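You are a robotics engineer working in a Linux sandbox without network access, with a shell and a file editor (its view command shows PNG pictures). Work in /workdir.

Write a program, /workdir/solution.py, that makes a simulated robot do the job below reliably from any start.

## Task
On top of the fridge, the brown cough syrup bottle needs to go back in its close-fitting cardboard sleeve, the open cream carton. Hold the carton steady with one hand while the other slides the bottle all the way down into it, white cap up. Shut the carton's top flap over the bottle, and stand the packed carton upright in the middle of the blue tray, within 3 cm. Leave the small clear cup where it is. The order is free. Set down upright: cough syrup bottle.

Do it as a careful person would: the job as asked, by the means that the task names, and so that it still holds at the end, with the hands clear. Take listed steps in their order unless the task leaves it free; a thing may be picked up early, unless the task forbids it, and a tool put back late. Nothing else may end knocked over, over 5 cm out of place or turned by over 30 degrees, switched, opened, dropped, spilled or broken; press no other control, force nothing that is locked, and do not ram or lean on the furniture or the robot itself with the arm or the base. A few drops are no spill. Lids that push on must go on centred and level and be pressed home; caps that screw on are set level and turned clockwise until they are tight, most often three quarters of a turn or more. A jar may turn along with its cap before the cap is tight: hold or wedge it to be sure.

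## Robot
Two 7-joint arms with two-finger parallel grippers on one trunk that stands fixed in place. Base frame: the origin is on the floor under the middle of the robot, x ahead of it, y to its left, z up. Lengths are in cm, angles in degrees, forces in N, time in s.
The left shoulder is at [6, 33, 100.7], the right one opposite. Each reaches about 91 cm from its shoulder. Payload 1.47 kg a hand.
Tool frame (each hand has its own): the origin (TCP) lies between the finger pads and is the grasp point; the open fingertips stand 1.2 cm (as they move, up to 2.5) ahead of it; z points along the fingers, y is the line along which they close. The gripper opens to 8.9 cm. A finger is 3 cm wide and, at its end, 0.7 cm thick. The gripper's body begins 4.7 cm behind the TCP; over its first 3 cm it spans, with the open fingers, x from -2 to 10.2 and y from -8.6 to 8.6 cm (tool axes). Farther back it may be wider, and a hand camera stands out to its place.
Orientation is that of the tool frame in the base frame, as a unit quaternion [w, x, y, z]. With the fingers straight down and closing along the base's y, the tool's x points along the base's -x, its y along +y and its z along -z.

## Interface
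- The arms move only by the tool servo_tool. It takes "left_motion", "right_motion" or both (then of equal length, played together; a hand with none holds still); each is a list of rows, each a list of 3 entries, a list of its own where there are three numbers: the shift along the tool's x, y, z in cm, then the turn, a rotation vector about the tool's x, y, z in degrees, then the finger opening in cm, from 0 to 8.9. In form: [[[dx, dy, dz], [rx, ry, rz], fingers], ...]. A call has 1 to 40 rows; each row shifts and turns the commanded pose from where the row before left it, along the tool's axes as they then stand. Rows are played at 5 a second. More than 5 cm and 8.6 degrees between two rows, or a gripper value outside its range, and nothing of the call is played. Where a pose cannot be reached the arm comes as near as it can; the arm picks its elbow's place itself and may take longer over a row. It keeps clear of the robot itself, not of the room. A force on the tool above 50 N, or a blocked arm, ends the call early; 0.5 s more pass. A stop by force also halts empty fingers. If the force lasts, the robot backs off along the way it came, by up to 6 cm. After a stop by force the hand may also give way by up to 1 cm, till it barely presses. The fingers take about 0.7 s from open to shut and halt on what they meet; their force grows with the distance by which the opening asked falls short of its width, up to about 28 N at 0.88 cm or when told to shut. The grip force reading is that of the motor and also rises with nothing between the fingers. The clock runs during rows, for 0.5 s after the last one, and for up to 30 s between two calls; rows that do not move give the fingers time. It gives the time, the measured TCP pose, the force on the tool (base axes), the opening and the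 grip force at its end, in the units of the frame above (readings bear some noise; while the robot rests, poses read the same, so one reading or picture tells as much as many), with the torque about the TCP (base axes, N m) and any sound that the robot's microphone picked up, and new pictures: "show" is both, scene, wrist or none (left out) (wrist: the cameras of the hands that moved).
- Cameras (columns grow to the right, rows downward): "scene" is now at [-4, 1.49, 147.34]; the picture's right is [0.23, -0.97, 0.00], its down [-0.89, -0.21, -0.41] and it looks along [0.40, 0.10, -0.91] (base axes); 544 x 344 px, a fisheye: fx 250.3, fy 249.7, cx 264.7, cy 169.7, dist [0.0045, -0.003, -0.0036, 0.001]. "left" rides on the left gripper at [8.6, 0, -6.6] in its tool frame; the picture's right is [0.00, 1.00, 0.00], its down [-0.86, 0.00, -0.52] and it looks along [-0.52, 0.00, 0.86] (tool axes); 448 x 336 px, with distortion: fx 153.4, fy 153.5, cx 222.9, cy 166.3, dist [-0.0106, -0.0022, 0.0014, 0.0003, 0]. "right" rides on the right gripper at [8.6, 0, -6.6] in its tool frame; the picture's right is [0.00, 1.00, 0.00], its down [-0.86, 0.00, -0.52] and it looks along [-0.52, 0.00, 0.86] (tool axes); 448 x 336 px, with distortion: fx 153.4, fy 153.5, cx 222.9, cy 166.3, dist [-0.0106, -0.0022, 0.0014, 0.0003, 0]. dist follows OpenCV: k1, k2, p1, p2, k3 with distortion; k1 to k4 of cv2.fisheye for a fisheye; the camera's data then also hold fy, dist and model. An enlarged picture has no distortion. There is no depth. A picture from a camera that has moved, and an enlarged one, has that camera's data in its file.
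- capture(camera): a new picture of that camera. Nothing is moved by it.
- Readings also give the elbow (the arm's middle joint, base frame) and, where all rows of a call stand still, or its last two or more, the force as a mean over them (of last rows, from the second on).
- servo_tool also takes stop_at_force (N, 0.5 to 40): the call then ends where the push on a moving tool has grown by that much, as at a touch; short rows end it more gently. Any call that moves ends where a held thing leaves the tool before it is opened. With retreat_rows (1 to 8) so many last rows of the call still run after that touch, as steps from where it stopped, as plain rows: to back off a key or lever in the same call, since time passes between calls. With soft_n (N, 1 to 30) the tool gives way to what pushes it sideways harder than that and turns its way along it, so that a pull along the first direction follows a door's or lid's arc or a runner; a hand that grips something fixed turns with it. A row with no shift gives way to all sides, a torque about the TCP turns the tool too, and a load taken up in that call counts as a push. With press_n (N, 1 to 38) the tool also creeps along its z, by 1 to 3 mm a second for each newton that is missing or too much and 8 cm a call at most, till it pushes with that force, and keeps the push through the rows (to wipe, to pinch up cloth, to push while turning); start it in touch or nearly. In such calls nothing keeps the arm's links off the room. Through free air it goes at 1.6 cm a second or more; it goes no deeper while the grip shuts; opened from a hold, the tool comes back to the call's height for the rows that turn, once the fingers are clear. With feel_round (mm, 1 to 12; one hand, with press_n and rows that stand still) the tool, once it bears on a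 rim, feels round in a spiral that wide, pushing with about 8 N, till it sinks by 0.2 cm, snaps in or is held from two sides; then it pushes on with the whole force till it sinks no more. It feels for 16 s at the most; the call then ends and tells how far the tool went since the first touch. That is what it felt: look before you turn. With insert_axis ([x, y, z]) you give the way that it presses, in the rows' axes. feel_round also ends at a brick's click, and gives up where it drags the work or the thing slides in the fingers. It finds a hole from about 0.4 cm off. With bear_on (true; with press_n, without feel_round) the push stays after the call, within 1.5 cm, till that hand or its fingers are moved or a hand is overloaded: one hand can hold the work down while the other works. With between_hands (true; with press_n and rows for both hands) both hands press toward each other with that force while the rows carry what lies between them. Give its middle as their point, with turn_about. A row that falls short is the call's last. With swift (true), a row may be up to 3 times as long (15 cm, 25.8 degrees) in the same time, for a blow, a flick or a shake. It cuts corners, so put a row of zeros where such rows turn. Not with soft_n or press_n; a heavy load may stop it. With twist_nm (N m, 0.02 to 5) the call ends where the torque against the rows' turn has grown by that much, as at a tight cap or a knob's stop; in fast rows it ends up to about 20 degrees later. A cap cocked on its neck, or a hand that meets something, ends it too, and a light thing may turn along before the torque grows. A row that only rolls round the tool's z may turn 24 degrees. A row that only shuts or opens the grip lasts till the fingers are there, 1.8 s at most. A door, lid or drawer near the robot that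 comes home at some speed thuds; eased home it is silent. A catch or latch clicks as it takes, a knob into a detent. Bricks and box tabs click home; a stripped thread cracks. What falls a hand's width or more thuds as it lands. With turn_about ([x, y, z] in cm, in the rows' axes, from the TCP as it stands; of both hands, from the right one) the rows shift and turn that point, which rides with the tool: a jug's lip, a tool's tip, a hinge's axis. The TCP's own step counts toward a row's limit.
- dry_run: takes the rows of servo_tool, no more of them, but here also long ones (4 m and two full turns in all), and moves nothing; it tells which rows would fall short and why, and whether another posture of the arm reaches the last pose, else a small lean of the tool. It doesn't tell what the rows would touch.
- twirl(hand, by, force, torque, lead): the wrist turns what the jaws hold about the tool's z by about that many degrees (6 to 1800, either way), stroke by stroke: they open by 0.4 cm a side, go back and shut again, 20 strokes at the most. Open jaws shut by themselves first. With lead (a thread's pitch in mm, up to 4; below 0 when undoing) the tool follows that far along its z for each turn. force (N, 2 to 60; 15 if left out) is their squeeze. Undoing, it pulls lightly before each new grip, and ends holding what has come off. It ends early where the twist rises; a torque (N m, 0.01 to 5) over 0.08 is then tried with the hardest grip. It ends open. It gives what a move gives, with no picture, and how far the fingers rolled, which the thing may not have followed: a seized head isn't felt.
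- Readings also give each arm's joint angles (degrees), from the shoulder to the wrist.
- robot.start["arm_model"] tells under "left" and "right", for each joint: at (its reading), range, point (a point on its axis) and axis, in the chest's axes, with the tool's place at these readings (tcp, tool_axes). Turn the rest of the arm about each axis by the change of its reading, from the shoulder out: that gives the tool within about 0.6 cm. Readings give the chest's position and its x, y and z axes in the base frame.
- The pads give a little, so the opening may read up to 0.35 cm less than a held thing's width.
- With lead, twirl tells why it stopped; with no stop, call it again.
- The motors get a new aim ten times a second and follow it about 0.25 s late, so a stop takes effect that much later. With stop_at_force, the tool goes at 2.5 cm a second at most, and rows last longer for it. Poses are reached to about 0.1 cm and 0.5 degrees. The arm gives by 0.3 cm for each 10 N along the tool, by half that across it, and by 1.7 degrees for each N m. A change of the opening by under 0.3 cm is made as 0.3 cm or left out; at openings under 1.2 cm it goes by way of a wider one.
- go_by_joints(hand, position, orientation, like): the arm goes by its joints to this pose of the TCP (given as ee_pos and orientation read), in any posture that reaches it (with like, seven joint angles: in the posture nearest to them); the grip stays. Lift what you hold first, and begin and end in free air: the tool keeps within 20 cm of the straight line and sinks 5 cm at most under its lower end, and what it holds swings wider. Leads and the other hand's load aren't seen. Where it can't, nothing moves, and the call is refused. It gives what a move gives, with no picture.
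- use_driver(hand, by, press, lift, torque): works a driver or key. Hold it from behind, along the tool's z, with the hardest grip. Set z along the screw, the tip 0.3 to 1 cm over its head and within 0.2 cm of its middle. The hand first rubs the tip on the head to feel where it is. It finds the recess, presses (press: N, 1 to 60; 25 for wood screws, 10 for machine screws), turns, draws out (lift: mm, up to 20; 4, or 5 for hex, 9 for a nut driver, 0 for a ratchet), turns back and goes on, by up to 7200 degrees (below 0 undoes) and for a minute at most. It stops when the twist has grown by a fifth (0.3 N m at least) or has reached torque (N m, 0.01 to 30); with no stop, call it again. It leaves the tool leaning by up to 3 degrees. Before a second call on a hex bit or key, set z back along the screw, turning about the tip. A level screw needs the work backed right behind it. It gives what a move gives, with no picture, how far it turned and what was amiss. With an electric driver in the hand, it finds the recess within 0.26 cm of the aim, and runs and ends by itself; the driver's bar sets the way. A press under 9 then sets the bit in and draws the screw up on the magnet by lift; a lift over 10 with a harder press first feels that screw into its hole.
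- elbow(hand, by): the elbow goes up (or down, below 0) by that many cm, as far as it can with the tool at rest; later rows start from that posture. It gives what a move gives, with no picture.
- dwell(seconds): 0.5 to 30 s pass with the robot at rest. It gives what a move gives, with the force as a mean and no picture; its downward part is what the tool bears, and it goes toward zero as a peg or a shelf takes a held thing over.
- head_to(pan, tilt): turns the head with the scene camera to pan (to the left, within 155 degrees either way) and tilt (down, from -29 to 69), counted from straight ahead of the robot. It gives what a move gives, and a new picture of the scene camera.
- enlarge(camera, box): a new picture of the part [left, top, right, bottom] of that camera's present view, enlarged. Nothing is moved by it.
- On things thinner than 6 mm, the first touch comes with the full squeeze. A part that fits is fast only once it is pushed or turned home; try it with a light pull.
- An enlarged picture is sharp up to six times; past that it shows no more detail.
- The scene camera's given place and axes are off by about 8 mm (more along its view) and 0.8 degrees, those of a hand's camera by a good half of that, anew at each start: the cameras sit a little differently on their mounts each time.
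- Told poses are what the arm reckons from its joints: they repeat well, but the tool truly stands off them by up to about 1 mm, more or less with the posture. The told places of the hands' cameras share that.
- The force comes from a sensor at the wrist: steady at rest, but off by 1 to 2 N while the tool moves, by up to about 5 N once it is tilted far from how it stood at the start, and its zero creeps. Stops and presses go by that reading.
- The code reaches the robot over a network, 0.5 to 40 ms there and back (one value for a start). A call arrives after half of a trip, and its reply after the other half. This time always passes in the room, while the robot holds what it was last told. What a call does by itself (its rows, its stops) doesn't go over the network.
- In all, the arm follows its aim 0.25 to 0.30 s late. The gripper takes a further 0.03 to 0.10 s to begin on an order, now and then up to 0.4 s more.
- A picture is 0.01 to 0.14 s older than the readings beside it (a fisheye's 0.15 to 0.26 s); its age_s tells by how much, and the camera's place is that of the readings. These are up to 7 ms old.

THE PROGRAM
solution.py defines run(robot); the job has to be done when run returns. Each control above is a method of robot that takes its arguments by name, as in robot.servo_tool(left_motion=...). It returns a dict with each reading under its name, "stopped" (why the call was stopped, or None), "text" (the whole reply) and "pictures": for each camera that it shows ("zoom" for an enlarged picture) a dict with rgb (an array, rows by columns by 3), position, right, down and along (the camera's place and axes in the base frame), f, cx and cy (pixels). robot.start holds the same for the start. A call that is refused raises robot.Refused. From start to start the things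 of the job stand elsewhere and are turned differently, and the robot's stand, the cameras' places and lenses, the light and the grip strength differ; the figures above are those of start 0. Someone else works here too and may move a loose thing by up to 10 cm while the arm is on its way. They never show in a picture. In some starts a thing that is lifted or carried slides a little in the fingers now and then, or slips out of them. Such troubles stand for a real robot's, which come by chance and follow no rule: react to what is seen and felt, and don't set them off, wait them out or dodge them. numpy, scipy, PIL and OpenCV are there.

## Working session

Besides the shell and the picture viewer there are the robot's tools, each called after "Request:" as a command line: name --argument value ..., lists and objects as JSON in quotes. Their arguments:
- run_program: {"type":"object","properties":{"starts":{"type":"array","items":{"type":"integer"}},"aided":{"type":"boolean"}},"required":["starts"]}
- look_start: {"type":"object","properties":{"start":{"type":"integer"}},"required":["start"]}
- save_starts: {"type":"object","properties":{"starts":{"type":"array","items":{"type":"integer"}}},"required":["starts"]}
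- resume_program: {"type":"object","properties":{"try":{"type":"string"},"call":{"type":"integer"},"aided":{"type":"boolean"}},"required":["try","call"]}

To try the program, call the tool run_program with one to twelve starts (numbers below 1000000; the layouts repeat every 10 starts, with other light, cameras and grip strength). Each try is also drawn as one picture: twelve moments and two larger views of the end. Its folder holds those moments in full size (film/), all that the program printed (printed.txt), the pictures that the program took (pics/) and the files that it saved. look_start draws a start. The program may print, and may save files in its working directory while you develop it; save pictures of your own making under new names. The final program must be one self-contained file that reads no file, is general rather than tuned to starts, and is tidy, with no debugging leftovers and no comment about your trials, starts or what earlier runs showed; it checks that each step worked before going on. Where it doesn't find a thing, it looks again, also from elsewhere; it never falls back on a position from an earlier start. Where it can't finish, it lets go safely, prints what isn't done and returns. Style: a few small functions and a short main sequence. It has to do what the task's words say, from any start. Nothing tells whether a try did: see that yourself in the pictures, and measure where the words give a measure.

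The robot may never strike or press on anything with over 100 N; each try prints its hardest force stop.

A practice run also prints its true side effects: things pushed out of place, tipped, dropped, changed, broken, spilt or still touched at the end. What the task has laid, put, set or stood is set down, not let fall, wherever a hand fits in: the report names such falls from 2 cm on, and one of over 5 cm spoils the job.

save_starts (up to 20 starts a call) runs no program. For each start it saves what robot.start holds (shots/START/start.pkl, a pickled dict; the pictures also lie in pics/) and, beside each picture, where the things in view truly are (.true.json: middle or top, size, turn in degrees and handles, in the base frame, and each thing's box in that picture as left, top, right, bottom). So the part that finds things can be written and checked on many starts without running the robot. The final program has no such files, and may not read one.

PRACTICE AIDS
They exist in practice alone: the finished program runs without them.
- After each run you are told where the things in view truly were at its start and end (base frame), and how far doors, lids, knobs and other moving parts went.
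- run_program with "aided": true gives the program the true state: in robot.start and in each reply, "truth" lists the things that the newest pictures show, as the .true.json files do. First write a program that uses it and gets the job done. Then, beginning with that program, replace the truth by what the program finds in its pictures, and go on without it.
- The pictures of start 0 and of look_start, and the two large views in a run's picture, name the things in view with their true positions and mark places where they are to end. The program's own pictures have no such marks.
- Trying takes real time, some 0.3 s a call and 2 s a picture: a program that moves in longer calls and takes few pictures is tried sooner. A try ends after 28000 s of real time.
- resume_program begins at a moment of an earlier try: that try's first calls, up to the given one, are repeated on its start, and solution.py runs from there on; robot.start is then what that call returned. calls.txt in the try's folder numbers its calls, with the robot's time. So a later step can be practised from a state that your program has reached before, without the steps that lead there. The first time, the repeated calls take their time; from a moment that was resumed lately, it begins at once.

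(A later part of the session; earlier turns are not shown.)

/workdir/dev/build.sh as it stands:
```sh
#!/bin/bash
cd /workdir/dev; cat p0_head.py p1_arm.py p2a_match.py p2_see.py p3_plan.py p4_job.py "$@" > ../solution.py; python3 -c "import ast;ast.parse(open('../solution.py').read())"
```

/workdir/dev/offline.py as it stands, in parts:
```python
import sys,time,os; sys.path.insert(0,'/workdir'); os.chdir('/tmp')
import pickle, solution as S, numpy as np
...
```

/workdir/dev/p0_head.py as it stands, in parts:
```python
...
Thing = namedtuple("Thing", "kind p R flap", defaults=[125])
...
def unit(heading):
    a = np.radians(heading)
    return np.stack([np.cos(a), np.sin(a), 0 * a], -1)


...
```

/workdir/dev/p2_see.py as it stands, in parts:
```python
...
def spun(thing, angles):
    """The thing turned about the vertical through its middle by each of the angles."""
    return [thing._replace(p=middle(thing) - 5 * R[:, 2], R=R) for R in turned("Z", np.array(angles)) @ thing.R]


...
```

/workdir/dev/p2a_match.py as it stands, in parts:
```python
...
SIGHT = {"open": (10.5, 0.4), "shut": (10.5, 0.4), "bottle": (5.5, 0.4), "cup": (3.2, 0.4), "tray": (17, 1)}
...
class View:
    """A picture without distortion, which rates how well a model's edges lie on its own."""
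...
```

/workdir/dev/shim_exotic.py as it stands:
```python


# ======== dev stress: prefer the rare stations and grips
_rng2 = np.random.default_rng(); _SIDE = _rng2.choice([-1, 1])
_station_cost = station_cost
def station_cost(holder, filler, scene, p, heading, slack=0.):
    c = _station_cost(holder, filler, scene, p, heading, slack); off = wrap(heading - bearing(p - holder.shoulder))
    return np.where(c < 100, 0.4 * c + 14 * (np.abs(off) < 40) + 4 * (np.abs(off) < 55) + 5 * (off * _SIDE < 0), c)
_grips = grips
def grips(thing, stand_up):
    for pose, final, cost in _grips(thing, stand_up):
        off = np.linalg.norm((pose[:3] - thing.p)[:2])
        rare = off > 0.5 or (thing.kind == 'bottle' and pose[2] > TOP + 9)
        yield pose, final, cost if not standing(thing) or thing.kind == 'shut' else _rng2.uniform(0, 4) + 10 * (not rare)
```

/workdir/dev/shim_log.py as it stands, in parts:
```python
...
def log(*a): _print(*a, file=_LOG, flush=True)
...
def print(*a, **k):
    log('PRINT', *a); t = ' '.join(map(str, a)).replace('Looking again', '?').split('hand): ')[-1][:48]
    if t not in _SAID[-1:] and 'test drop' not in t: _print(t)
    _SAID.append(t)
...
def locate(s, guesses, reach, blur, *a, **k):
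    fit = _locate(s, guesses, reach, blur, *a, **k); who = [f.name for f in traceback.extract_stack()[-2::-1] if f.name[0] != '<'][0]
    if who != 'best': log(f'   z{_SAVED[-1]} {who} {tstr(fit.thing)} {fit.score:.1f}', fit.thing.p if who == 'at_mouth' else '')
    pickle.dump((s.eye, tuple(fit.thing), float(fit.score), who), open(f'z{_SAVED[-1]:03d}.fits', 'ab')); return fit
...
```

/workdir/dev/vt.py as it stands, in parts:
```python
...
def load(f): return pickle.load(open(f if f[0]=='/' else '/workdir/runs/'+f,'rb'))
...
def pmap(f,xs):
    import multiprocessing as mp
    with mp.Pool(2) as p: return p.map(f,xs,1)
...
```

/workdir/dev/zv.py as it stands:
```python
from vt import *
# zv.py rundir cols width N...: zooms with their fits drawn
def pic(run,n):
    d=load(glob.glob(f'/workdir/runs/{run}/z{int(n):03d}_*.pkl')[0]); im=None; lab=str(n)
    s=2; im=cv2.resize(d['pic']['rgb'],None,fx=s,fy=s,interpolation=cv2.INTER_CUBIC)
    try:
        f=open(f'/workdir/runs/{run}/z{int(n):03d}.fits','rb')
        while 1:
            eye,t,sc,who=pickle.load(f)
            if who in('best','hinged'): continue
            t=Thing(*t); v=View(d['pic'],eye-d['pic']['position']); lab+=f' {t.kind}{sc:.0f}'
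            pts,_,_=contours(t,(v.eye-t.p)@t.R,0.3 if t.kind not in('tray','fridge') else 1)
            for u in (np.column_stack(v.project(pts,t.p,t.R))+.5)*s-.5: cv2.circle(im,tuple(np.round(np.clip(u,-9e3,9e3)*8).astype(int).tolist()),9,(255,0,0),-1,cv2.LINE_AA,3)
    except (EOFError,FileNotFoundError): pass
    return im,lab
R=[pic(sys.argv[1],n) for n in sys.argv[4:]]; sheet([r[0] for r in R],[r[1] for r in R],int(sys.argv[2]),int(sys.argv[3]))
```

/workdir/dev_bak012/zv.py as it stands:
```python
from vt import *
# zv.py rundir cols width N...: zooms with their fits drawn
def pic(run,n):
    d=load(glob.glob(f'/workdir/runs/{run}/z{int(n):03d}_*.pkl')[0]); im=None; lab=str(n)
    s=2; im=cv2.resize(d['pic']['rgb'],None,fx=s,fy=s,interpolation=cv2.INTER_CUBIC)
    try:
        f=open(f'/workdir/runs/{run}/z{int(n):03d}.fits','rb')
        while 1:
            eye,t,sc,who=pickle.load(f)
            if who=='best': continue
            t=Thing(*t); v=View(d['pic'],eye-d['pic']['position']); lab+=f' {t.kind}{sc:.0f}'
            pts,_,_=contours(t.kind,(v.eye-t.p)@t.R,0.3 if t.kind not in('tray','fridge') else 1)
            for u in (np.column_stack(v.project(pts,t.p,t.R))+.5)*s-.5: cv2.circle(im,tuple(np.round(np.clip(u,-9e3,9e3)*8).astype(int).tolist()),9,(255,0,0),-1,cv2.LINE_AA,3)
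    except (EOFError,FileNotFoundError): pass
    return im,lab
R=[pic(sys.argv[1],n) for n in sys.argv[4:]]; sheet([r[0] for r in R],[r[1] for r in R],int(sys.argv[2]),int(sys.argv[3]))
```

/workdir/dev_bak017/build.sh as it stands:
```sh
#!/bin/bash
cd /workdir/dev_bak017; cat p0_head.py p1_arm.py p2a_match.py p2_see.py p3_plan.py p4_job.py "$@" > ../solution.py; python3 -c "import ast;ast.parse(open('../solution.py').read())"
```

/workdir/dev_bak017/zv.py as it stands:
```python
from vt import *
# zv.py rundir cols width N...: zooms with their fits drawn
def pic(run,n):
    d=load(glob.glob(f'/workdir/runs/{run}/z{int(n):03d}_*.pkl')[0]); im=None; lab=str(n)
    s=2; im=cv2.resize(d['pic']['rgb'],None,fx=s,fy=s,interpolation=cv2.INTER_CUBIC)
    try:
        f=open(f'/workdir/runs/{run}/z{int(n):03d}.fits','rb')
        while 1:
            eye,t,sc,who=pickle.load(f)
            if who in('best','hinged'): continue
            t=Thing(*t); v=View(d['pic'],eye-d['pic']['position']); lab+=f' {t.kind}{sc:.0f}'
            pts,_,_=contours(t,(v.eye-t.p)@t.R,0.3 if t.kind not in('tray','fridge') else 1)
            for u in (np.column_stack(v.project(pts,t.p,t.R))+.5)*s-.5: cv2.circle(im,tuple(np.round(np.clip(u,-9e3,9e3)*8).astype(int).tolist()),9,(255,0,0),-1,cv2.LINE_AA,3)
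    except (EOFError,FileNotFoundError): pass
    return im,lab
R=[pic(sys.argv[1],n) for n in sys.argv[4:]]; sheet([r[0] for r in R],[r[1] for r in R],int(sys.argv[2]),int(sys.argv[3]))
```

```bash
cd /workdir/dev; grep -h "find cup" ../runs/01[27]_start[34]3/log.txt | tr '\n' ';'; python3 zv.py 019_start3 2 640 9 12 18 47
```

```text
   z9 find cup(69.6,27.7,-34) 2.5 ;   z12 find cup(50.1,-13.1,-21) 3.2 ;   z38 find cup(69.8,27.3,-28) 2.3 ;   z90 find cup(69.8,27.3,2) 9.2 ;   z109 find cup(69.8,27.3,3) 9.1 ;   z128 find cup(69.8,27.2,2) 9.2 ;   z154 find cup(69.8,27.3,3) 9.0 ;   z9 find cup(90.4,-16.7,43) 1.3 ;   z12 find cup(49.7,-13.2,-20) 3.2 ;   z38 find cup(70.0,26.8,-25) 2.0 ;   z87 find cup(70.0,26.7,4) 8.5 ;   z113 find cup(70.0,26.7,3) 8.4 ;
```

View /workdir/pics/m.png

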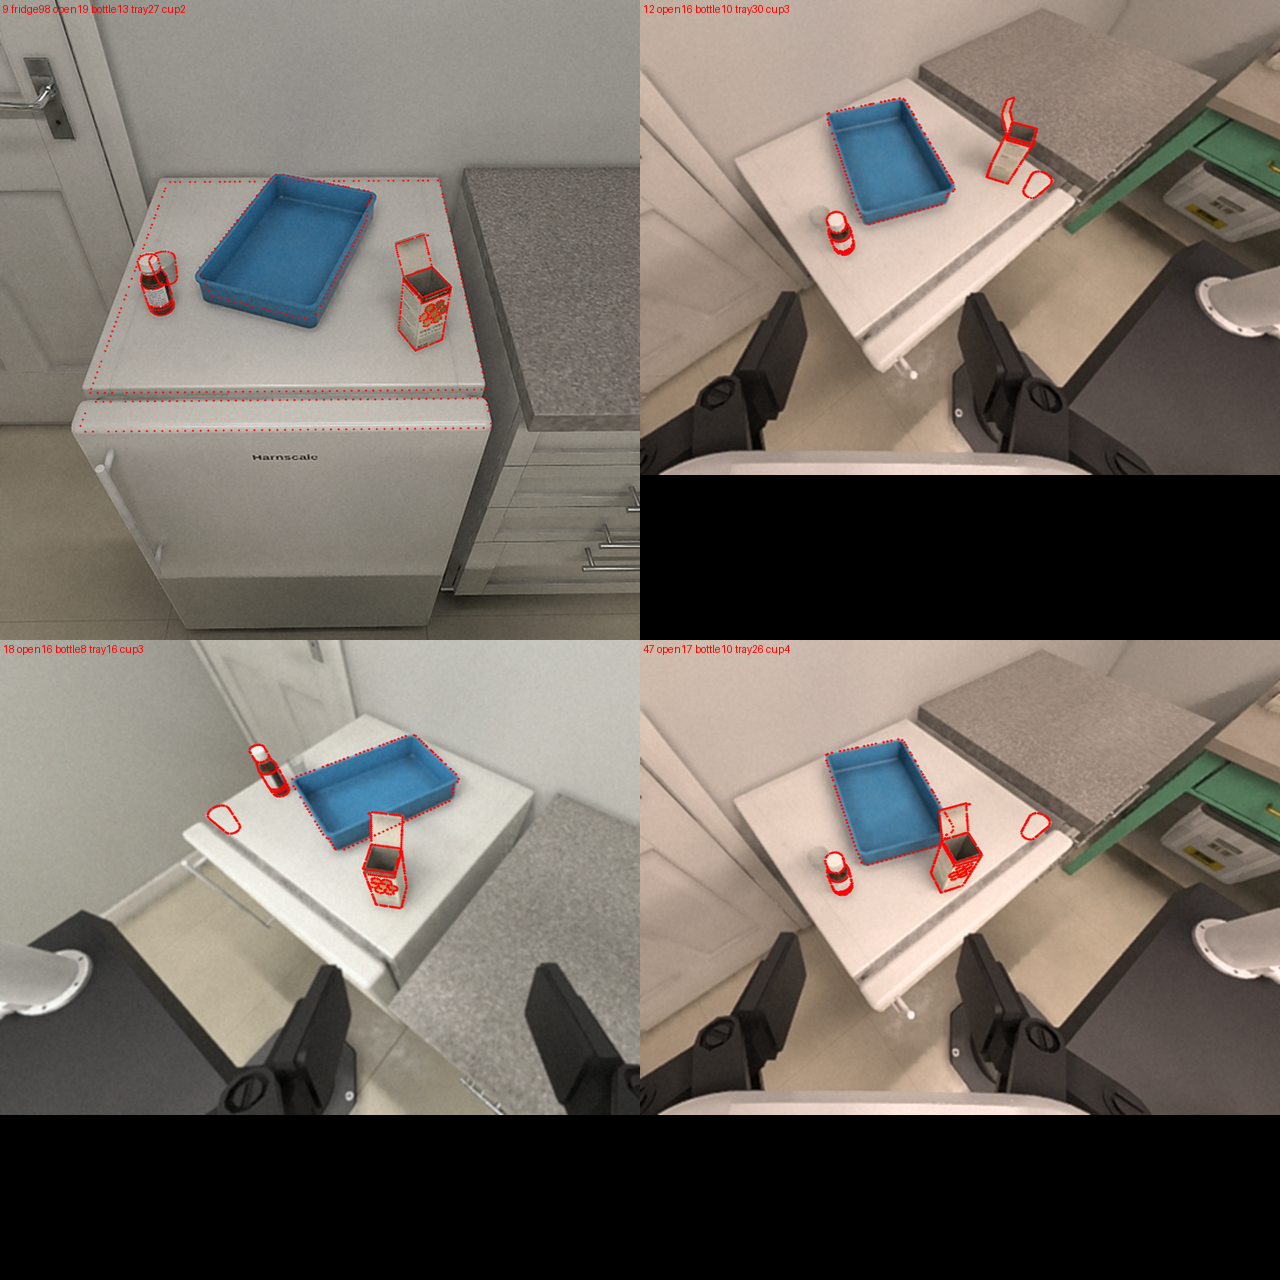

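```bash
cd /workdir/dev; ./build.sh shim_log.py; python3 offline.py; time timeout 500 python3 fuzz2.py "range(300,480)" x | cut -c1-260
```

```text
0 True ['c:r l0 up9 (48.3,9.1,30)', 'pack:r', 'c:l l20 up12 (63.4,0.6,61)'] 3.7
1 True ['c:l l0 up5 (48.1,4.4,42)', 'pack:r', 'c:l l20 up12 (72.7,16.5,76)'] 3.9
2 True ['b:l l0 up5 (60.5,16.3,13)', 'c:r l0 up5 (48.4,-2.8,35)', 'pack:r', 'c:r l35 up12 (74.4,-16.8,13)'] 9.1
3 True ['c:r l20 up5~ (52.7,14.1,45)', 'pack:r', 'c:r l50 up12 (75.4,6.9,30)'] 3.5
4 True ['b:l l0 up5 (53.0,23.4,18)', 'c:r l0 up5 (53.0,-0.4,50)', 'pack:r', 'c:l l50 up12 (83.4,9.2,73)'] 5.7
5 True ['c:r l0 up5 (45.7,6.8,45)', 'pack:r', 'c:r l20 up12 (61.9,-8.3,24)'] 5.5
6 True ['c:r l0 up5 (48.6,4.4,41)', 'pack:r', 'c:r l35 up12 (72.8,-2.4,25)'] 5.7
7 True ['b:l l0 up5 (48.8,21.0,14)', 'c:r l65 up5~ (53.6,2.0,66)', 'pack:r', 'c:l l50 up12 (80.4,2.0,67)'] 6.5
8 True ['c:r l0 up5 (50.7,-0.6,66)', 'pack:r', 'c:r l50 up12 (76.4,3.1,27)'] 3.4
9 True ['b:l l50 up9 (55.8,23.4,-11)', 'c:l l0 up5 (55.8,9.1,40)', 'pack:r', 'c:r l50 up12 (81.4,-2.9,22)'] 5.9
real	8m20.014s
user	0m0.307s
sys	0m0.049s
```

```bash
cd /workdir/dev; mkdir -p /tmp/fz && cp ../solution.py /tmp/fz/solution.py && sed "s#sys.path.insert(0,'/workdir')#sys.path.insert(0,'/tmp/fz')#" offline.py > /tmp/fz/offline.py && sed 's/Pool(2)/Pool(1)/' fuzz2.py > /tmp/fz/fuzz2.py && (cd /tmp/fz; nohup python3 fuzz2.py "range(300,450)" x > out.txt 2>&1 &) ; sleep 3; ./build.sh shim_log.py shim_exotic.py
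```

```text
(no output)
```

Request:
run_program --starts '[10,11,12,3,14,15,16,17,18,19]' --aided true

```text
start 10: the program ran to its end; ended at 204 s after 118 calls; force stops 0; side effects: none; picture: runs/020_start10/film.png
truly, at the start (base frame, cm): cough syrup bottle middle [47.6, 24.0, 89.8], turned 179.0 degrees; opened cough syrup carton middle [64.6, -22.9, 90.3], turned 29.0 degrees; opened cough syrup carton top [64.6, -22.9, 85.3], turned 29.0 degrees; cough syrup carton flap middle [62.8, -19.6, 97.6], turned to 125.0 degrees (shut 0.0, open 170.0); blue stock tray top [63.4, 0.6, 85.3], turned -33.0 degrees; lid middle [47.6, 24.0, 94.2], turned 179.0 degrees; dosing cup middle [55.0, 26.8, 87.1], turned -180.0 degrees; blue stock tray middle [63.4, 0.6, 87.5], turned -33.0 degrees
truly, at the end (base frame, cm): opened cough syrup carton middle [63.8, 0.6, 90.7], turned -119.0 degrees; opened cough syrup carton top [63.8, 0.6, 85.7], turned -119.0 degrees; cough syrup carton flap middle [63.8, 0.6, 96.2], turned to -0.0 degrees (shut 0.0, open 170.0); blue stock tray top [63.4, 0.6, 85.3], turned -33.0 degrees; dosing cup middle [55.0, 26.8, 87.1], turned -180.0 degrees
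truly, parts that move: cough syrup carton flap turns from 0 (shut) to 170 (open) degrees: 125 at the start, -0 to 125.6 on the way, -0 at the end; top supply chest drawer slides from 0 (shut) to 445 (open) mm: 0 at the start, 0 to 0 on the way, 0 at the end; light switch rocker turns from -7 (shut) to 7 (open) degrees: 7 at the start, 7 to 7 on the way, 7 at the end
Done: the packed carton stands in the middle of

start 11: the program ran to its end; ended at 207 s after 121 calls; force stops 0; side effects: none; picture: runs/020_start11/film.png
truly, at the start (base frame, cm): cough syrup bottle middle [51.7, 18.2, 89.8], turned -138.0 degrees; opened cough syrup carton middle [48.6, 5.4, 90.3], turned 96.0 degrees; opened cough syrup carton top [48.6, 5.4, 85.3], turned 96.0 degrees; cough syrup carton flap middle [44.9, 5.0, 97.6], turned to 125.0 degrees (shut 0.0, open 170.0); blue stock tray top [72.7, 16.5, 85.3], turned -74.0 degrees; lid middle [51.7, 18.2, 94.2], turned -138.0 degrees; dosing cup middle [50.0, 26.0, 87.1], turned -180.0 degrees
truly, at the end (base frame, cm): opened cough syrup carton middle [72.8, 16.5, 90.7], turned -104.0 degrees; opened cough syrup carton top [72.8, 16.5, 85.7], turned -104.0 degrees; cough syrup carton flap middle [72.8, 16.5, 96.2], turned to -0.0 degrees (shut 0.0, open 170.0); blue stock tray top [72.7, 16.5, 85.3], turned -74.0 degrees; dosing cup middle [50.0, 26.0, 87.1], turned -180.0 degrees
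truly, parts that move: cough syrup carton flap turns from 0 (shut) to 170 (open) degrees: 125 at the start, -0 to 125.3 on the way, -0 at the end; light switch rocker turns from -7 (shut) to 7 (open) degrees: 7 at the start, 7 to 7 on the way, 7 at the end; door lever turns from 0 (shut) to 40 (open) degrees: -0 at the start, -0 to -0 on the way, -0 at the end
Done: the packed carton stands in the middle of

start 12: the program ran to its end; ended at 322 s after 181 calls; force stops 0; side effects: none; picture: runs/020_start12/film.png
truly, at the start (base frame, cm): cough syrup bottle middle [62.3, 7.9, 89.8], turned -168.0 degrees; opened cough syrup carton middle [40.6, -19.8, 90.3], turned -159.0 degrees; opened cough syrup carton top [40.6, -19.8, 85.3], turned -159.0 degrees; cough syrup carton flap middle [42.0, -23.3, 97.6], turned to 125.0 degrees (shut 0.0, open 170.0); blue stock tray top [74.4, -16.8, 85.3], turned -87.0 degrees; dosing cup middle [50.0, 7.4, 87.1], turned -180.0 degrees; lid middle [62.3, 7.9, 94.2], turned -168.0 degrees
truly, at the end (base frame, cm): cough syrup bottle middle [74.5, -16.9, 90.6], turned 157.0 degrees; opened cough syrup carton middle [74.4, -16.8, 90.7], turned -77.0 degrees; opened cough syrup carton top [74.4, -16.8, 85.7], turned -77.0 degrees; cough syrup carton flap middle [74.4, -16.8, 96.2], turned to -0.0 degrees (shut 0.0, open 170.0); blue stock tray top [74.4, -16.8, 85.3], turned -87.0 degrees
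truly, parts that move: cough syrup carton flap turns from 0 (shut) to 170 (open) degrees: 125 at the start, -0 to 125.6 on the way, -0 at the end; light switch rocker turns from -7 (shut) to 7 (open) degrees: 7 at the start, 7 to 7 on the way, 7 at the end
?: a thing is no longer where it was seen
Done: the packed carton stands in the middle of

start 3: the program ran to its end; ended at 251 s after 153 calls; force stops 0; side effects: none; picture: runs/020_start3/film.png
truly, at the start (base frame, cm): cough syrup bottle middle [63.3, 26.4, 89.8], turned 177.0 degrees; opened cough syrup carton middle [57.4, -12.3, 90.3], turned -63.0 degrees; opened cough syrup carton top [57.4, -12.3, 85.3], turned -63.0 degrees; cough syrup carton flap middle [60.7, -10.5, 97.6], turned to 125.0 degrees (shut 0.0, open 170.0); blue stock tray top [75.4, 6.9, 85.3], turned 70.0 degrees
truly, at the end (base frame, cm): opened cough syrup carton middle [75.4, 6.9, 90.7], turned -109.0 degrees; opened cough syrup carton top [75.4, 6.9, 85.7], turned -109.0 degrees; cough syrup carton flap middle [75.4, 6.9, 96.2], turned to -0.0 degrees (shut 0.0, open 170.0); blue stock tray top [75.4, 6.9, 85.3], turned 70.0 degrees
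truly, parts that move: cough syrup carton flap turns from 0 (shut) to 170 (open) degrees: 125 at the start, -0 to 125.7 on the way, -0 at the end; light switch rocker turns from -7 (shut) to 7 (open) degrees: 7 at the start, 7 to 7 on the way, 7 at the end
the held thing left the tool; the commanded pose
Done: the packed carton stands in the middle of

start 14: the program ran to its end; ended at 318 s after 181 calls; force stops 0; side effects: none; picture: runs/020_start14/film.png
truly, at the start (base frame, cm): cough syrup bottle middle [50.5, -0.2, 89.8], turned -32.0 degrees; opened cough syrup carton middle [61.6, -22.0, 90.3], turned 92.0 degrees; opened cough syrup carton top [61.6, -22.0, 85.3], turned 92.0 degrees; cough syrup carton flap middle [57.9, -22.1, 97.6], turned to 125.0 degrees (shut 0.0, open 170.0); blue stock tray top [83.4, 9.2, 85.3], turned -166.0 degrees; lid middle [50.5, -0.2, 94.2], turned -32.0 degrees; dosing cup middle [62.9, 22.0, 87.1], turned -180.0 degrees
truly, at the end (base frame, cm): opened cough syrup carton middle [83.6, 9.2, 90.7], turned 163.0 degrees; opened cough syrup carton top [83.6, 9.2, 85.7], turned 163.0 degrees; cough syrup carton flap middle [83.6, 9.2, 96.2], turned to -0.0 degrees (shut 0.0, open 170.0); blue stock tray top [83.4, 9.2, 85.3], turned -166.0 degrees
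truly, parts that move: cough syrup carton flap turns from 0 (shut) to 170 (open) degrees: 125 at the start, -0 to 125.6 on the way, -0 at the end; top supply chest drawer slides from 0 (shut) to 445 (open) mm: 0 at the start, 0 to 0 on the way, 0 at the end; light switch rocker turns from -7 (shut) to 7 (open) degrees: 7 at the start, 7 to 7 on the way, 7 at the end; door lever turns from 0 (shut) to 40 (open) degrees: -0 at the start, -0 to -0 on the way, -0 at the end
?: the right hand cannot get there
Done: the packed carton stands in the middle of

start 15: the program ran to its end; ended at 295 s after 176 calls; force stops 0; side effects: none; picture: runs/020_start15/film.png
truly, at the start (base frame, cm): cough syrup bottle middle [61.0, 20.9, 89.8], turned 6.0 degrees; opened cough syrup carton middle [42.2, -16.6, 90.3], turned 155.0 degrees; opened cough syrup carton top [42.2, -16.6, 85.3], turned 155.0 degrees; cough syrup carton flap middle [40.6, -20.0, 97.6], turned to 125.0 degrees (shut 0.0, open 170.0); blue stock tray top [61.9, -8.3, 85.3], turned -11.0 degrees; dosing cup middle [51.9, 22.0, 87.1], turned -180.0 degrees
truly, at the end (base frame, cm): cough syrup bottle middle [62.0, -8.2, 90.6], turned -7.0 degrees; opened cough syrup carton middle [61.9, -8.1, 90.7], turned -156.0 degrees; opened cough syrup carton top [61.9, -8.1, 85.7], turned -156.0 degrees; cough syrup carton flap middle [61.9, -8.1, 96.2], turned to -0.0 degrees (shut 0.0, open 170.0); blue stock tray top [61.9, -8.3, 85.3], turned -11.0 degrees; dosing cup middle [51.9, 22.0, 87.1], turned -180.0 degrees
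truly, parts that move: cough syrup carton flap turns from 0 (shut) to 170 (open) degrees: 125 at the start, -0 to 125.8 on the way, -0 at the end; light switch rocker turns from -7 (shut) to 7 (open) degrees: 7 at the start, 7 to 7 on the way, 7 at the end; door lever turns from 0 (shut) to 40 (open) degrees: -0 at the start, -0 to -0 on the way, -0 at the end
the held thing left the tool; the commanded pose
Done: the packed carton stands in the middle of

start 16: the program ran to its end; ended at 207 s after 115 calls; force stops 0; side effects: none; picture: runs/020_start16/film.png
truly, at the start (base frame, cm): cough syrup bottle middle [47.8, 25.4, 89.8], turned 146.0 degrees; opened cough syrup carton middle [52.8, -10.0, 90.3], turned -89.0 degrees; opened cough syrup carton top [52.8, -10.0, 85.3], turned -89.0 degrees; cough syrup carton flap middle [56.6, -9.9, 97.6], turned to 125.0 degrees (shut 0.0, open 170.0); blue stock tray top [72.8, -2.4, 85.3], turned 1.0 degrees; lid middle [47.8, 25.4, 94.2], turned 146.0 degrees; dosing cup middle [50.0, 16.4, 87.1], turned -180.0 degrees
truly, at the end (base frame, cm): cough syrup bottle middle [73.2, -2.3, 90.6], turned -140.0 degrees; opened cough syrup carton middle [73.1, -2.3, 90.7], turned 24.0 degrees; opened cough syrup carton top [73.1, -2.3, 85.7], turned 24.0 degrees; cough syrup carton flap middle [73.1, -2.3, 96.2], turned to -0.0 degrees (shut 0.0, open 170.0); blue stock tray top [72.8, -2.4, 85.3], turned 1.0 degrees; dosing cup middle [50.0, 16.4, 87.1], turned -180.0 degrees
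truly, parts that move: cough syrup carton flap turns from 0 (shut) to 170 (open) degrees: 125 at the start, -0 to 125.4 on the way, -0 at the end; light switch rocker turns from -7 (shut) to 7 (open) degrees: 7 at the start, 7 to 7 on the way, 7 at the end
Done: the packed carton stands in the middle of

start 17: the program ran to its end; ended at 654 s after 355 calls; force stops 0; side effects: none; picture: runs/020_start17/film.png
truly, at the start (base frame, cm): cough syrup bottle middle [49.2, -2.7, 89.8], turned -83.0 degrees; opened cough syrup carton middle [70.7, -17.9, 90.3], turned 27.0 degrees; opened cough syrup carton top [70.7, -17.9, 85.3], turned 27.0 degrees; cough syrup carton flap middle [69.0, -14.5, 97.6], turned to 125.0 degrees (shut 0.0, open 170.0); blue stock tray top [80.4, 2.0, 85.3], turned -180.0 degrees; lid middle [49.2, -2.7, 94.2], turned -83.0 degrees
truly, at the end (base frame, cm): opened cough syrup carton middle [80.4, 1.9, 90.7], turned -23.0 degrees; opened cough syrup carton top [80.4, 1.9, 85.7], turned -23.0 degrees; cough syrup carton flap middle [80.4, 1.9, 96.2], turned to -0.0 degrees (shut 0.0, open 170.0); blue stock tray top [80.4, 2.0, 85.3], turned -180.0 degrees
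truly, parts that move: cough syrup carton flap turns from 0 (shut) to 170 (open) degrees: 125 at the start, -0 to 126.2 on the way, -0 at the end; top supply chest drawer slides from 0 (shut) to 445 (open) mm: 0 at the start, 0 to 0 on the way, 0 at the end; light switch rocker turns from -7 (shut) to 7 (open) degrees: 7 at the start, 7 to 7 on the way, 7 at the end
the held thing left the tool; the commanded pose
Done: the packed carton stands in the middle of

start 18: the program ran to its end; ended at 237 s after 138 calls; force stops 0; side effects: none; picture: runs/020_start18/film.png
truly, at the start (base frame, cm): cough syrup bottle middle [45.1, 13.5, 89.8], turned -114.0 degrees; opened cough syrup carton middle [49.6, -13.8, 90.3], turned 126.0 degrees; opened cough syrup carton top [49.6, -13.8, 85.3], turned 126.0 degrees; cough syrup carton flap middle [46.6, -16.0, 97.6], turned to 125.0 degrees (shut 0.0, open 170.0); blue stock tray top [76.4, 3.1, 85.3], turned 86.0 degrees; lid middle [45.1, 13.5, 94.2], turned -114.0 degrees; dosing cup middle [55.0, 7.8, 87.1], turned -180.0 degrees
truly, at the end (base frame, cm): opened cough syrup carton middle [76.7, 3.0, 90.7], turned -113.0 degrees; opened cough syrup carton top [76.7, 3.0, 85.7], turned -113.0 degrees; cough syrup carton flap middle [76.7, 3.0, 96.2], turned to -0.0 degrees (shut 0.0, open 170.0); blue stock tray top [76.4, 3.1, 85.3], turned 86.0 degrees
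truly, parts that move: cough syrup carton flap turns from 0 (shut) to 170 (open) degrees: 125 at the start, -0 to 125.5 on the way, -0 at the end; light switch rocker turns from -7 (shut) to 7 (open) degrees: 7 at the start, 7 to 7 on the way, 7 at the end
Done: the packed carton stands in the middle of

start 19: the program ran to its end; ended at 263 s after 140 calls; force stops 0; side effects: none; picture: runs/020_start19/film.png
truly, at the start (base frame, cm): cough syrup bottle middle [83.7, 21.2, 89.8], turned -129.0 degrees; opened cough syrup carton middle [65.6, 10.9, 90.3], turned 54.0 degrees; opened cough syrup carton top [65.6, 10.9, 85.3], turned 54.0 degrees; cough syrup carton flap middle [62.6, 13.1, 97.6], turned to 125.0 degrees (shut 0.0, open 170.0); blue stock tray top [81.4, -2.9, 85.3], turned -176.0 degrees; dosing cup middle [66.2, 22.0, 87.1], turned -180.0 degrees
truly, at the end (base frame, cm): cough syrup bottle middle [81.6, -2.8, 90.6], turned -97.0 degrees; opened cough syrup carton middle [81.5, -2.7, 90.7], turned 22.0 degrees; opened cough syrup carton top [81.5, -2.7, 85.7], turned 22.0 degrees; cough syrup carton flap middle [81.5, -2.7, 96.2], turned to -0.0 degrees (shut 0.0, open 170.0); blue stock tray top [81.4, -2.9, 85.3], turned -176.0 degrees
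truly, parts that move: cough syrup carton flap turns from 0 (shut) to 170 (open) degrees: 125 at the start, -0 to 125.7 on the way, -0 at the end; light switch rocker turns from -7 (shut) to 7 (open) degrees: 7 at the start, 7 to 7 on the way, 7 at the end; door lever turns from 0 (shut) to 40 (open) degrees: -0 at the start, -0 to -0 on the way, -0 at the end
Done: the packed carton stands in the middle of
```

```bash
cat /tmp/fz/out.txt | cut -c1-260
```

```text
ok 149 of 150 steps [ 0  0  5 57 88] time 20.355396509170532
no hand [443]
there is no room []
loop []
443 fridge(59.5,1.4,0) bottle(83.7,17.2,46) open(35.1,-1.7,17) tray(59.3,-1.0,-161) cup(53.7,20.7,-120) ['c:r l0 up5 (39.0,6.2,50)', 'no hand can take what has to be moved']
```

```bash
cd /workdir/runs; f(){ sed 's/<<module>//; s/array//g; s/{.scene.*//; s/ j\[[^]]*\]//; s/fridge([^)]*) //; s/; the commanded.*//' | cut -c1-150; }; grep -B9 -A0 "no longer" 020_start12/log.txt | grep -v hinged| f; grep -E "SCENE|PLAN|PRINT" 020_start12/log.txt | f | head -8; echo;  grep -E "SCENE|PLAN|left the tool $" 020_start17/log.txt | f | sed 's/tray.*cup([^)]*)//'
```

```text
#47 85s feel<approach r [ 40.98 -20.74 100.92] h-69 l0.2 F[-0.5, 0.0, -0.2] w7.6 g0.1  
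   z49 inspect open(40.6,-20.0,-69) 6.2 
PRINT Looking again: a thing is no longer where it was seen
SCENE open(40.6,-19.9,-69) bottle(62.2,7.8,-12) tray(74.4,-17.0,94) cup(50.1,7.3,5) 
PLAN bottle ('left', ([ 62.24,   7.83,  95.1 , -12.18,  50.  ]), ([ 53.32, -17.17,  95.1 , -71.69,  50.  ]), 'lift', 5.0, 'bend', 4) 11.7s
SCENE open(40.6,-19.9,-69) bottle(53.5,-17.4,-10) tray(74.4,-17.0,94) cup(50.1,7.3,-5) 
PLAN carton ('right', ([ 41.01, -20.83,  96.5 , -68.51,   0.  ]), ([47.06, -4.99, 96.5 , 16.33,  0.  ]), 'lift', 5.0, 'bend', 0) 8.3s
PRINT Looking again: a thing is no longer where it was seen
SCENE open(40.6,-19.9,-69) bottle(53.5,-17.4,-13) tray(74.4,-17.0,94) cup(50.1,7.3,-5) 
PLAN carton ('right', ([ 40.27, -18.98,  96.5 , 111.45,   0.  ]), ([ 45.14,  -5.57,  96.5 , 196.31,   0.  ]), 'lift', 5.0, 'bend', 0) 8.8s
SCENE open(46.2,-5.4,15) bottle(53.5,-17.4,-10) tray(74.4,-17.0,93) cup(50.1,7.3,6) 

SCENE open(71.0,-17.7,118) bottle(49.7,-3.0,2)  
PLAN bottle ('left', ([49.68, -3.  , 95.1 ,  2.19,  0.  ]), ([ 51.5 ,  21.17,  95.1 , -14.55,   0.  ]), 'lift', 5.0, 'bend', 0) 5.3s
SCENE open(71.0,-17.7,117) bottle(51.8,20.4,-3)  
PLAN carton ('right', ([ 69.  , -18.74,  93.3 ,  27.09,  65.  ]), ([51.83,  4.24, 93.3 ,  8.02, 65.  ]), 'lift', 12.0, 'bend', 0) 8.4s
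SCENE open(55.2,-0.9,6 LYING) bottle(51.9,20.4,-7)  
PLAN carton None 10.5s
PLAN carton ('right', ([55.15, -0.94, 88.3 ,  5.68,  0.  ]), ([ 54.1 ,  -0.19,  88.3 , 120.  ,   0.  ]), 'lift', 5.0, 'bend', 0) 2.4s
SCENE open(54.7,-0.5,120 LYING) bottle(51.9,20.4,-2)  
PLAN carton ('left', ([ 54.17,   0.32,  88.73, 120.12, -30.  ]), ([ 52.96,   0.57,  91.  , -34.61,  60.  ]), 'lift', 7.0, 'bend', 0) 9.2s
SCENE open(54.5,-0.7,55) bottle(51.8,20.4,-3)  
#137 251s fetch_bottle<fill l [ 49.17  13.55 101.31] h25 l0.0 F[0.0, 0.5, -0.3] w0.0 g23.0 the held thing left the tool 
SCENE open(54.4,-0.6,56) bottle(50.9,8.3,-109 LYING)  
PLAN bottle None 0.0s
PLAN bottle ('left', ([52.29, 12.57, 88.3 , 71.47,  0.  ]), ([55.46, 16.29, 88.3 , 30.  ,  0.  ]), 'lift', 5.0, 'bend', 0) 8.9s
#163 299s move l [55.51 16.3  93.25] h30 l0.1 F[-0.2, 0.5, -0.1] w0.0 g16.7 the held thing left the tool 
SCENE open(54.4,-0.6,56) bottle(56.3,15.1,-153 LYING)  
PLAN bottle ('left', ([  55.41,   14.6 ,   88.52, -153.39,  -10.  ]), ([ 54.9 ,  12.32,  91.  , -22.91,  80.  ]), 'lift', 7.0, 'bend', 0) 9.3s
#183 336s move l [55.18 15.23 93.23] h207 l-10.3 F[-0.6, 0.4, -0.6] w0.0 g22.8 the held thing left the tool 
SCENE open(54.4,-0.6,56) bottle(56.4,14.9,-152 LYING)  
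PLAN bottle ('left', ([  55.52,   14.42,   88.52, -152.37,  -10.  ]), ([ 54.88,  12.35,  91.  , -22.89,  80.  ]), 'lift', 7.0, 'bend', 0) 6.4s
#203 374s move l [55.24 15.04 95.57] h208 l-9.9 F[-0.6, 0.5, -0.3] w0.29 g3.4 the held thing left the tool 
SCENE open(54.4,-0.6,56) bottle(55.5,14.1,-150 LYING)  
PLAN bottle None 0.0s
PLAN bottle ('left', ([55.49, 14.13, 88.3 , 29.87,  0.  ]), ([51.54, 16.39, 88.3 ,  0.  ,  0.  ]), 'lift', 5.0, 'bend', 0) 7.7s
SCENE open(54.4,-0.6,56) bottle(52.3,15.8,-180 LYING)  
PLAN bottle ('left', ([  51.25,   15.76,   88.73, -179.68,  -30.  ]), ([ 54.72,  12.43,  91.  , -22.87,  60.  ]), 'lift', 7.0, 'bend', 0) 6.5s
#246 454s move l [50.87 16.26 94.95] h181 l-30.5 F[-1.6, 0.2, -0.9] w0.0 g19.0 the held thing left the tool 
SCENE open(54.4,-0.6,56) bottle(52.1,16.1,-177 LYING)  
PLAN bottle ('right', ([ 51.14,  16.04,  88.73, 182.5 , -30.  ]), ([50.28, 17.4 , 91.  , 48.69, 60.  ]), 'lift', 7.0, 'bend', 0) 7.8s
SCENE open(54.4,-0.6,56) bottle(51.8,18.4,2)  
SCENE shut(54.4,-0.5,56)  
PLAN carton ('left', ([ 54.38,  -0.5 ,  92.4 , -34.34,  50.  ]), ([ 80.62,   1.87,  92.7 , -22.63,  50.  ]), 'lift', 12.0, 'bend', 0) 4.6s
SCENE shut(81.0,1.8,68)  
```

```bash
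cd /workdir/runs; python3 - <<'E'
import glob,re,numpy as np
L=[((47.6,24),(64.6,-22.9),(63.4,.6)),((51.7,18.2),(48.6,5.4),(72.7,16.5)),((62.3,7.9),(40.6,-19.8),(74.4,-16.8)),((63.3,26.4),(57.4,-12.3),(75.4,6.9)),((50.5,-.2),(61.6,-22),(83.4,9.2)),((61,20.9),(42.2,-16.6),(61.9,-8.3)),((47.8,25.4),(52.8,-10),(72.8,-2.4)),((49.2,-2.7),(70.7,-17.9),(80.4,2)),((45.1,13.5),(49.6,-13.8),(76.4,3.1)),((83.7,21.2),(65.6,10.9),(81.4,-2.9))]
E=[]
for f in sorted(glob.glob('0[12]*/log.txt')):
    l=int(f.split('start')[1].split('/')[0])%10
    s=[x for x in open(f) if x.startswith('SCENE')]
    if not s or int(f[:3]) in (14,15) or int(f[:3])<11: continue
    g=lambda k:re.search(k+r'\(([-\d.]+),([-\d.]+)',s[0])
    if not all(g(k) for k in ('bottle','open','tray')): continue
    e=[np.hypot(float(g(k)[1])-t[0],float(g(k)[2])-t[1]) for k,t in zip(('bottle','open','tray'),L[l])]; E.append(e)
    if max(e)>1.6: print(f,np.round(e,1))
print(len(E),np.median(E,0),np.max(E,0))
E
grep -l "no longer" 0[12]*/log.txt
```

```text
64 [0.36055513 0.50495098 0.63638398] [1.36014705 1.39283883 1.28062485]
011_start22/log.txt
012_start24/log.txt
013_start0/log.txt
013_start3/log.txt
020_start12/log.txt
```

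```bash
cd /workdir/runs; f(){ sed 's/<<module>//; s/array//g; s/{.scene.*//; s/ j\[[^]]*\]//; s/fridge([^)]*) //; s/; the commanded.*//' | cut -c1-150; }; grep -B8 "no longer" 011_start22/log.txt | f | tail -7; grep -E "SCENE|PRINT" 011_start22/log.txt | f
```

```text
#164 260s approach<move l [ 57.58   9.71 107.04] h-11 l35.0 F[0.5, 0.2, 0.5] w7.59 g0.1  
   z166 inspect bottle(62.1,8.0,-9) 6.4 
#167 265s feel<approach l [57.58  8.98 97.56] h-11 l35.1 F[0.1, 0.3, 0.4] w7.59 g0.0  
   z169 inspect bottle(62.2,7.9,-14) 6.7 
#170 268s feel<approach l [59.7   8.37 94.7 ] h-11 l35.1 F[-0.1, 0.3, 0.5] w7.59 g0.0  
   z172 inspect bottle(62.2,7.9,-15) 2.9 
PRINT Looking again: a thing is no longer where it was seen
SCENE open(39.8,-19.2,-69) bottle(62.1,9.0,-3) tray(74.0,-16.3,94) cup(49.6,8.4,3) 
PRINT Looking again: a thing is no longer where it was seen
SCENE open(39.8,-19.2,-69) bottle(62.1,9.0,-3) tray(74.0,-16.3,94) cup(49.6,8.4,3) 
PRINT Looking again: a thing is no longer where it was seen
SCENE open(39.8,-19.3,-69) bottle(62.1,9.0,-4) tray(74.0,-16.3,94) cup(49.6,8.4,4) 
PRINT Looking again: a thing is no longer where it was seen
SCENE open(39.8,-19.3,-69) bottle(62.1,9.0,-11) tray(74.0,-16.3,94) cup(49.6,8.4,3) 
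PRINT Looking again: a thing is no longer where it was seen
SCENE open(39.8,-19.2,-69) bottle(62.1,9.0,-12) tray(74.0,-16.3,94) cup(49.6,8.4,3) 
PRINT Looking again: a thing is no longer where it was seen
SCENE open(39.8,-19.2,-69) bottle(62.1,9.0,-12) tray(74.0,-16.3,94) cup(49.6,8.4,3) 
PRINT Looking again: a thing is no longer where it was seen
SCENE open(39.8,-19.3,-69) bottle(62.1,9.0,-3) tray(74.0,-16.3,94) cup(49.6,8.4,-7) 
PRINT Looking again: a thing is no longer where it was seen
SCENE open(39.8,-19.3,-69) bottle(62.1,9.0,-3) tray(74.0,-16.3,94) cup(49.6,8.4,3) 
PRINT Looking again: a thing is no longer where it was seen
SCENE open(39.8,-19.3,-69) bottle(62.1,9.0,-13) tray(74.0,-16.3,94) cup(49.6,8.4,3) 
PRINT Looking again: a thing is no longer where it was seen
SCENE open(39.8,-19.2,-69) bottle(62.1,9.0,-11) tray(73.9,-16.4,93) cup(49.6,8.4,3) 
PRINT Looking again: a thing is no longer where it was seen
SCENE open(39.8,-19.2,-69) bottle(62.1,9.0,-11) tray(74.0,-16.3,94) cup(49.6,8.4,3) 
PRINT Looking again: a thing is no longer where it was seen
SCENE open(39.8,-19.2,-69) bottle(62.1,9.0,-18) tray(74.0,-16.3,94) cup(49.6,8.4,3) 
SCENE open(39.8,-19.3,-69) bottle(52.5,21.1,-11) tray(73.9,-16.3,93) cup(49.6,8.4,3) 
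SCENE open(47.2,-0.6,37) bottle(52.5,21.1,0) tray(74.0,-16.4,94) cup(49.6,8.4,-5) 
SCENE shut(47.3,-0.6,37) tray(74.0,-16.3,94) cup(49.6,8.4,3) 
SCENE shut(74.9,-16.3,15) tray(74.0,-16.3,94) cup(49.6,8.4,3) 
PRINT Done: the packed carton stands in the middle of the tray.
```

```bash
cd /workdir/dev; cat > t22.py <<'E'
from vt import *
import re
def fits(f):
    out=[]; f=open(f,'rb')
    try:
        while 1: out.append(pickle.load(f))
    except EOFError: return out
J=[]
for lg in sorted(glob.glob('/workdir/runs/0[12][079]_*/log.txt')):
    if '/010_' in lg: continue
    L=open(lg).read().split('\n'); leg=0
    for line in L:
        if re.match(r'#\d+ \d+s approach',line): leg=0
        m=re.match(r'   z(\d+) inspect (\w+)',line)
        if m: J.append((lg[:-7],int(m[1]),m[2],leg)); leg+=1
rng=np.random.default_rng(0); rng.shuffle(J)
def one(j):
    run,n,kind,leg=j; d=load(glob.glob(f'{run}z{n:03d}_*.pkl')[0]); eye,t,sc,_=fits(f'{run}z{n:03d}.fits')[0]; t=Thing(*t)
    v=View(d['pic'],eye-d['pic']['position']); rng=np.random.default_rng(n); least,blur=SIGHT[t.kind]; out=[]
    for _ in range(2):
        off=rng.uniform(3,10); g=t._replace(p=t.p+off*unit(rng.uniform(0,360)))
        reach,angles=(11,range(-45,46,15)) if t.kind=='tray' else (3.5,(-10,0,10))
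        f=v.locate(spun(g,angles),reach,.75*blur); out.append((kind,leg,sc/least,f.score/least,np.linalg.norm(f.thing.p-t.p)))
    return out
R=[x for r in pmap(one,J) for x in r]
for k in ('bottle','open','shut','tray'):
  for leg in ((0,1,2) if k!='tray' else (3,)):
    A=np.array([r[2:] for r in R if r[0]==k and r[1]==leg]); W=A[A[:,2]>1]
    print(k,leg,len(A),'true min',np.sort(A[::2,0])[:4],'wrong',len(W),'top',np.sort(W[:,1])[-5:])
E
timeout 570 python3 t22.py
```

```text
bottle 0 124 true min [1.09 1.12 1.19 1.22] wrong 83 top [0.21 0.22 0.23 0.27 0.32]
bottle 1 124 true min [0.91 1.05 1.08 1.08] wrong 91 top [0.25 0.28 0.3  0.32 0.39]
bottle 2 124 true min [0.88 0.88 0.91 0.92] wrong 78 top [0.29 0.29 0.31 0.39 0.41]
open 0 170 true min [0.49 0.84 0.84 0.85] wrong 93 top [0.3  0.38 0.43 0.49 0.51]
open 1 170 true min [0.48 0.84 0.85 0.88] wrong 101 top [0.1  0.12 0.28 0.4  0.46]
open 2 170 true min [0.59 0.65 0.69 0.84] wrong 86 top [0.32 0.33 0.34 0.55 0.57]
shut 0 72 true min [1.   1.14 1.16 1.16] wrong 50 top [0.44 0.44 0.47 0.5  0.59]
shut 1 72 true min [0.91 1.   1.03 1.07] wrong 55 top [0.44 0.52 0.53 0.54 0.57]
shut 2 72 true min [1.03 1.04 1.13 1.2 ] wrong 54 top [0.42 0.43 0.46 0.47 0.61]
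tray 3 66 true min [1.02 1.03 1.05 1.07] wrong 0 top []
```

```bash
cd /workdir/runs; python3 - <<'E'
import glob,re,numpy as np
D=[];
for f in sorted(glob.glob('0[12][0279]_*/log.txt')):
    if f.startswith('010'): continue
    endz=None
    for line in open(f):
        if line.startswith('PLAN') and 'None' not in line:
            a=re.findall(r'array\(\[([^\]]*)\]',line); endz=float(a[1].split(',')[2])
        m=re.match(r'#(\d+) \d+s feel<set_down . \[([^\]]*)\].*F\[([^\]]*)\](.*)',line)
        if m and endz:
            dz=float(m[2].split()[2])-endz; D.append(dz)
            if abs(dz)>.6 or 'TOUCH' not in m[4]: print(f[:-8],m[1],round(dz,2),m[3],m[4].split(']')[-1])
print(len(D),np.percentile(D,[5,50,95]))
E
grep -h "slide_in" 0[12][079]_*/log.txt | grep -c "lower"; grep -h "play\|^#.* slide_in" 0[12][079]_*/log.txt | cut -c1-150 | head -5; echo; grep -h "feel<lower" 0[12][079]_*/log.txt | awk '{print}' | grep -oE "\[[-0-9. ]+\] h" | awk '{print $(NF-1)}' | tr -d ']' | sort -n | awk '{a[NR]=$1} END{print a[1],a[int(NR/2)],a[NR-3],a[NR-2],a[NR-1],a[NR],NR}'
```

```text
012_start31 109 3.5 0.2, 1.1, 0.1  TOUCH 
012_start31 110 3.45 -0.7, 0.8, -0.7  TOUCH 
012_start35 51 0.68 0.1, 0.0, 0.4  TOUCH 
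012_start35 52 0.68 0.1, 0.1, 0.6  TOUCH 
017_start46 101 -1.45 -0.8, 0.3, -0.4   
017_start46 125 -1.77 -0.1, 0.9, 0.8  TOUCH 
019_start2 226 0.66 0.3, 0.0, 0.6  TOUCH 
019_start3 141 6.22 0.3, -0.5, -0.4  TOUCH 
019_start3 142 6.22 0.5, -0.4, -0.1  TOUCH 
119 [-0.09   0.06   0.662]
0
#37 64s slide_in<pack l [ 48.96  10.5  108.74] h30 l0.1 F[0.2, 0.0, -1.3] w2.81 g28.3 j[7, 2, 22, 95, -1, 83, 58]  
#39 66s slide_in<pack l [ 48.97  10.56 107.57] h30 l0.1 F[0.1, -0.3, -1.5] w2.81 g28.3 j[6, 1, 21, 98, -1, 81, 58]  
#40 70s slide_in<pack l [48.99 10.6  98.21] h30 l0.1 F[0.1, -0.1, -1.1] w2.81 g27.6 j[7, 3, 21, 112, -1, 66, 58]  
#37 67s slide_in<pack l [ 52.76   2.88 108.75] h38 l0.1 F[-0.1, 0.0, -0.9] w2.83 g27.7 j[17, 18, 21, 76, -6, 88, 74]  
#39 69s slide_in<pack l [ 52.81   2.95 107.6 ] h38 l-0.0 F[-0.8, -0.3, -1.3] w2.83 g27.8 j[16, 17, 21, 78, -6, 86, 74]  

 98.16 98.22 98.27 106.51 106.56 34
```

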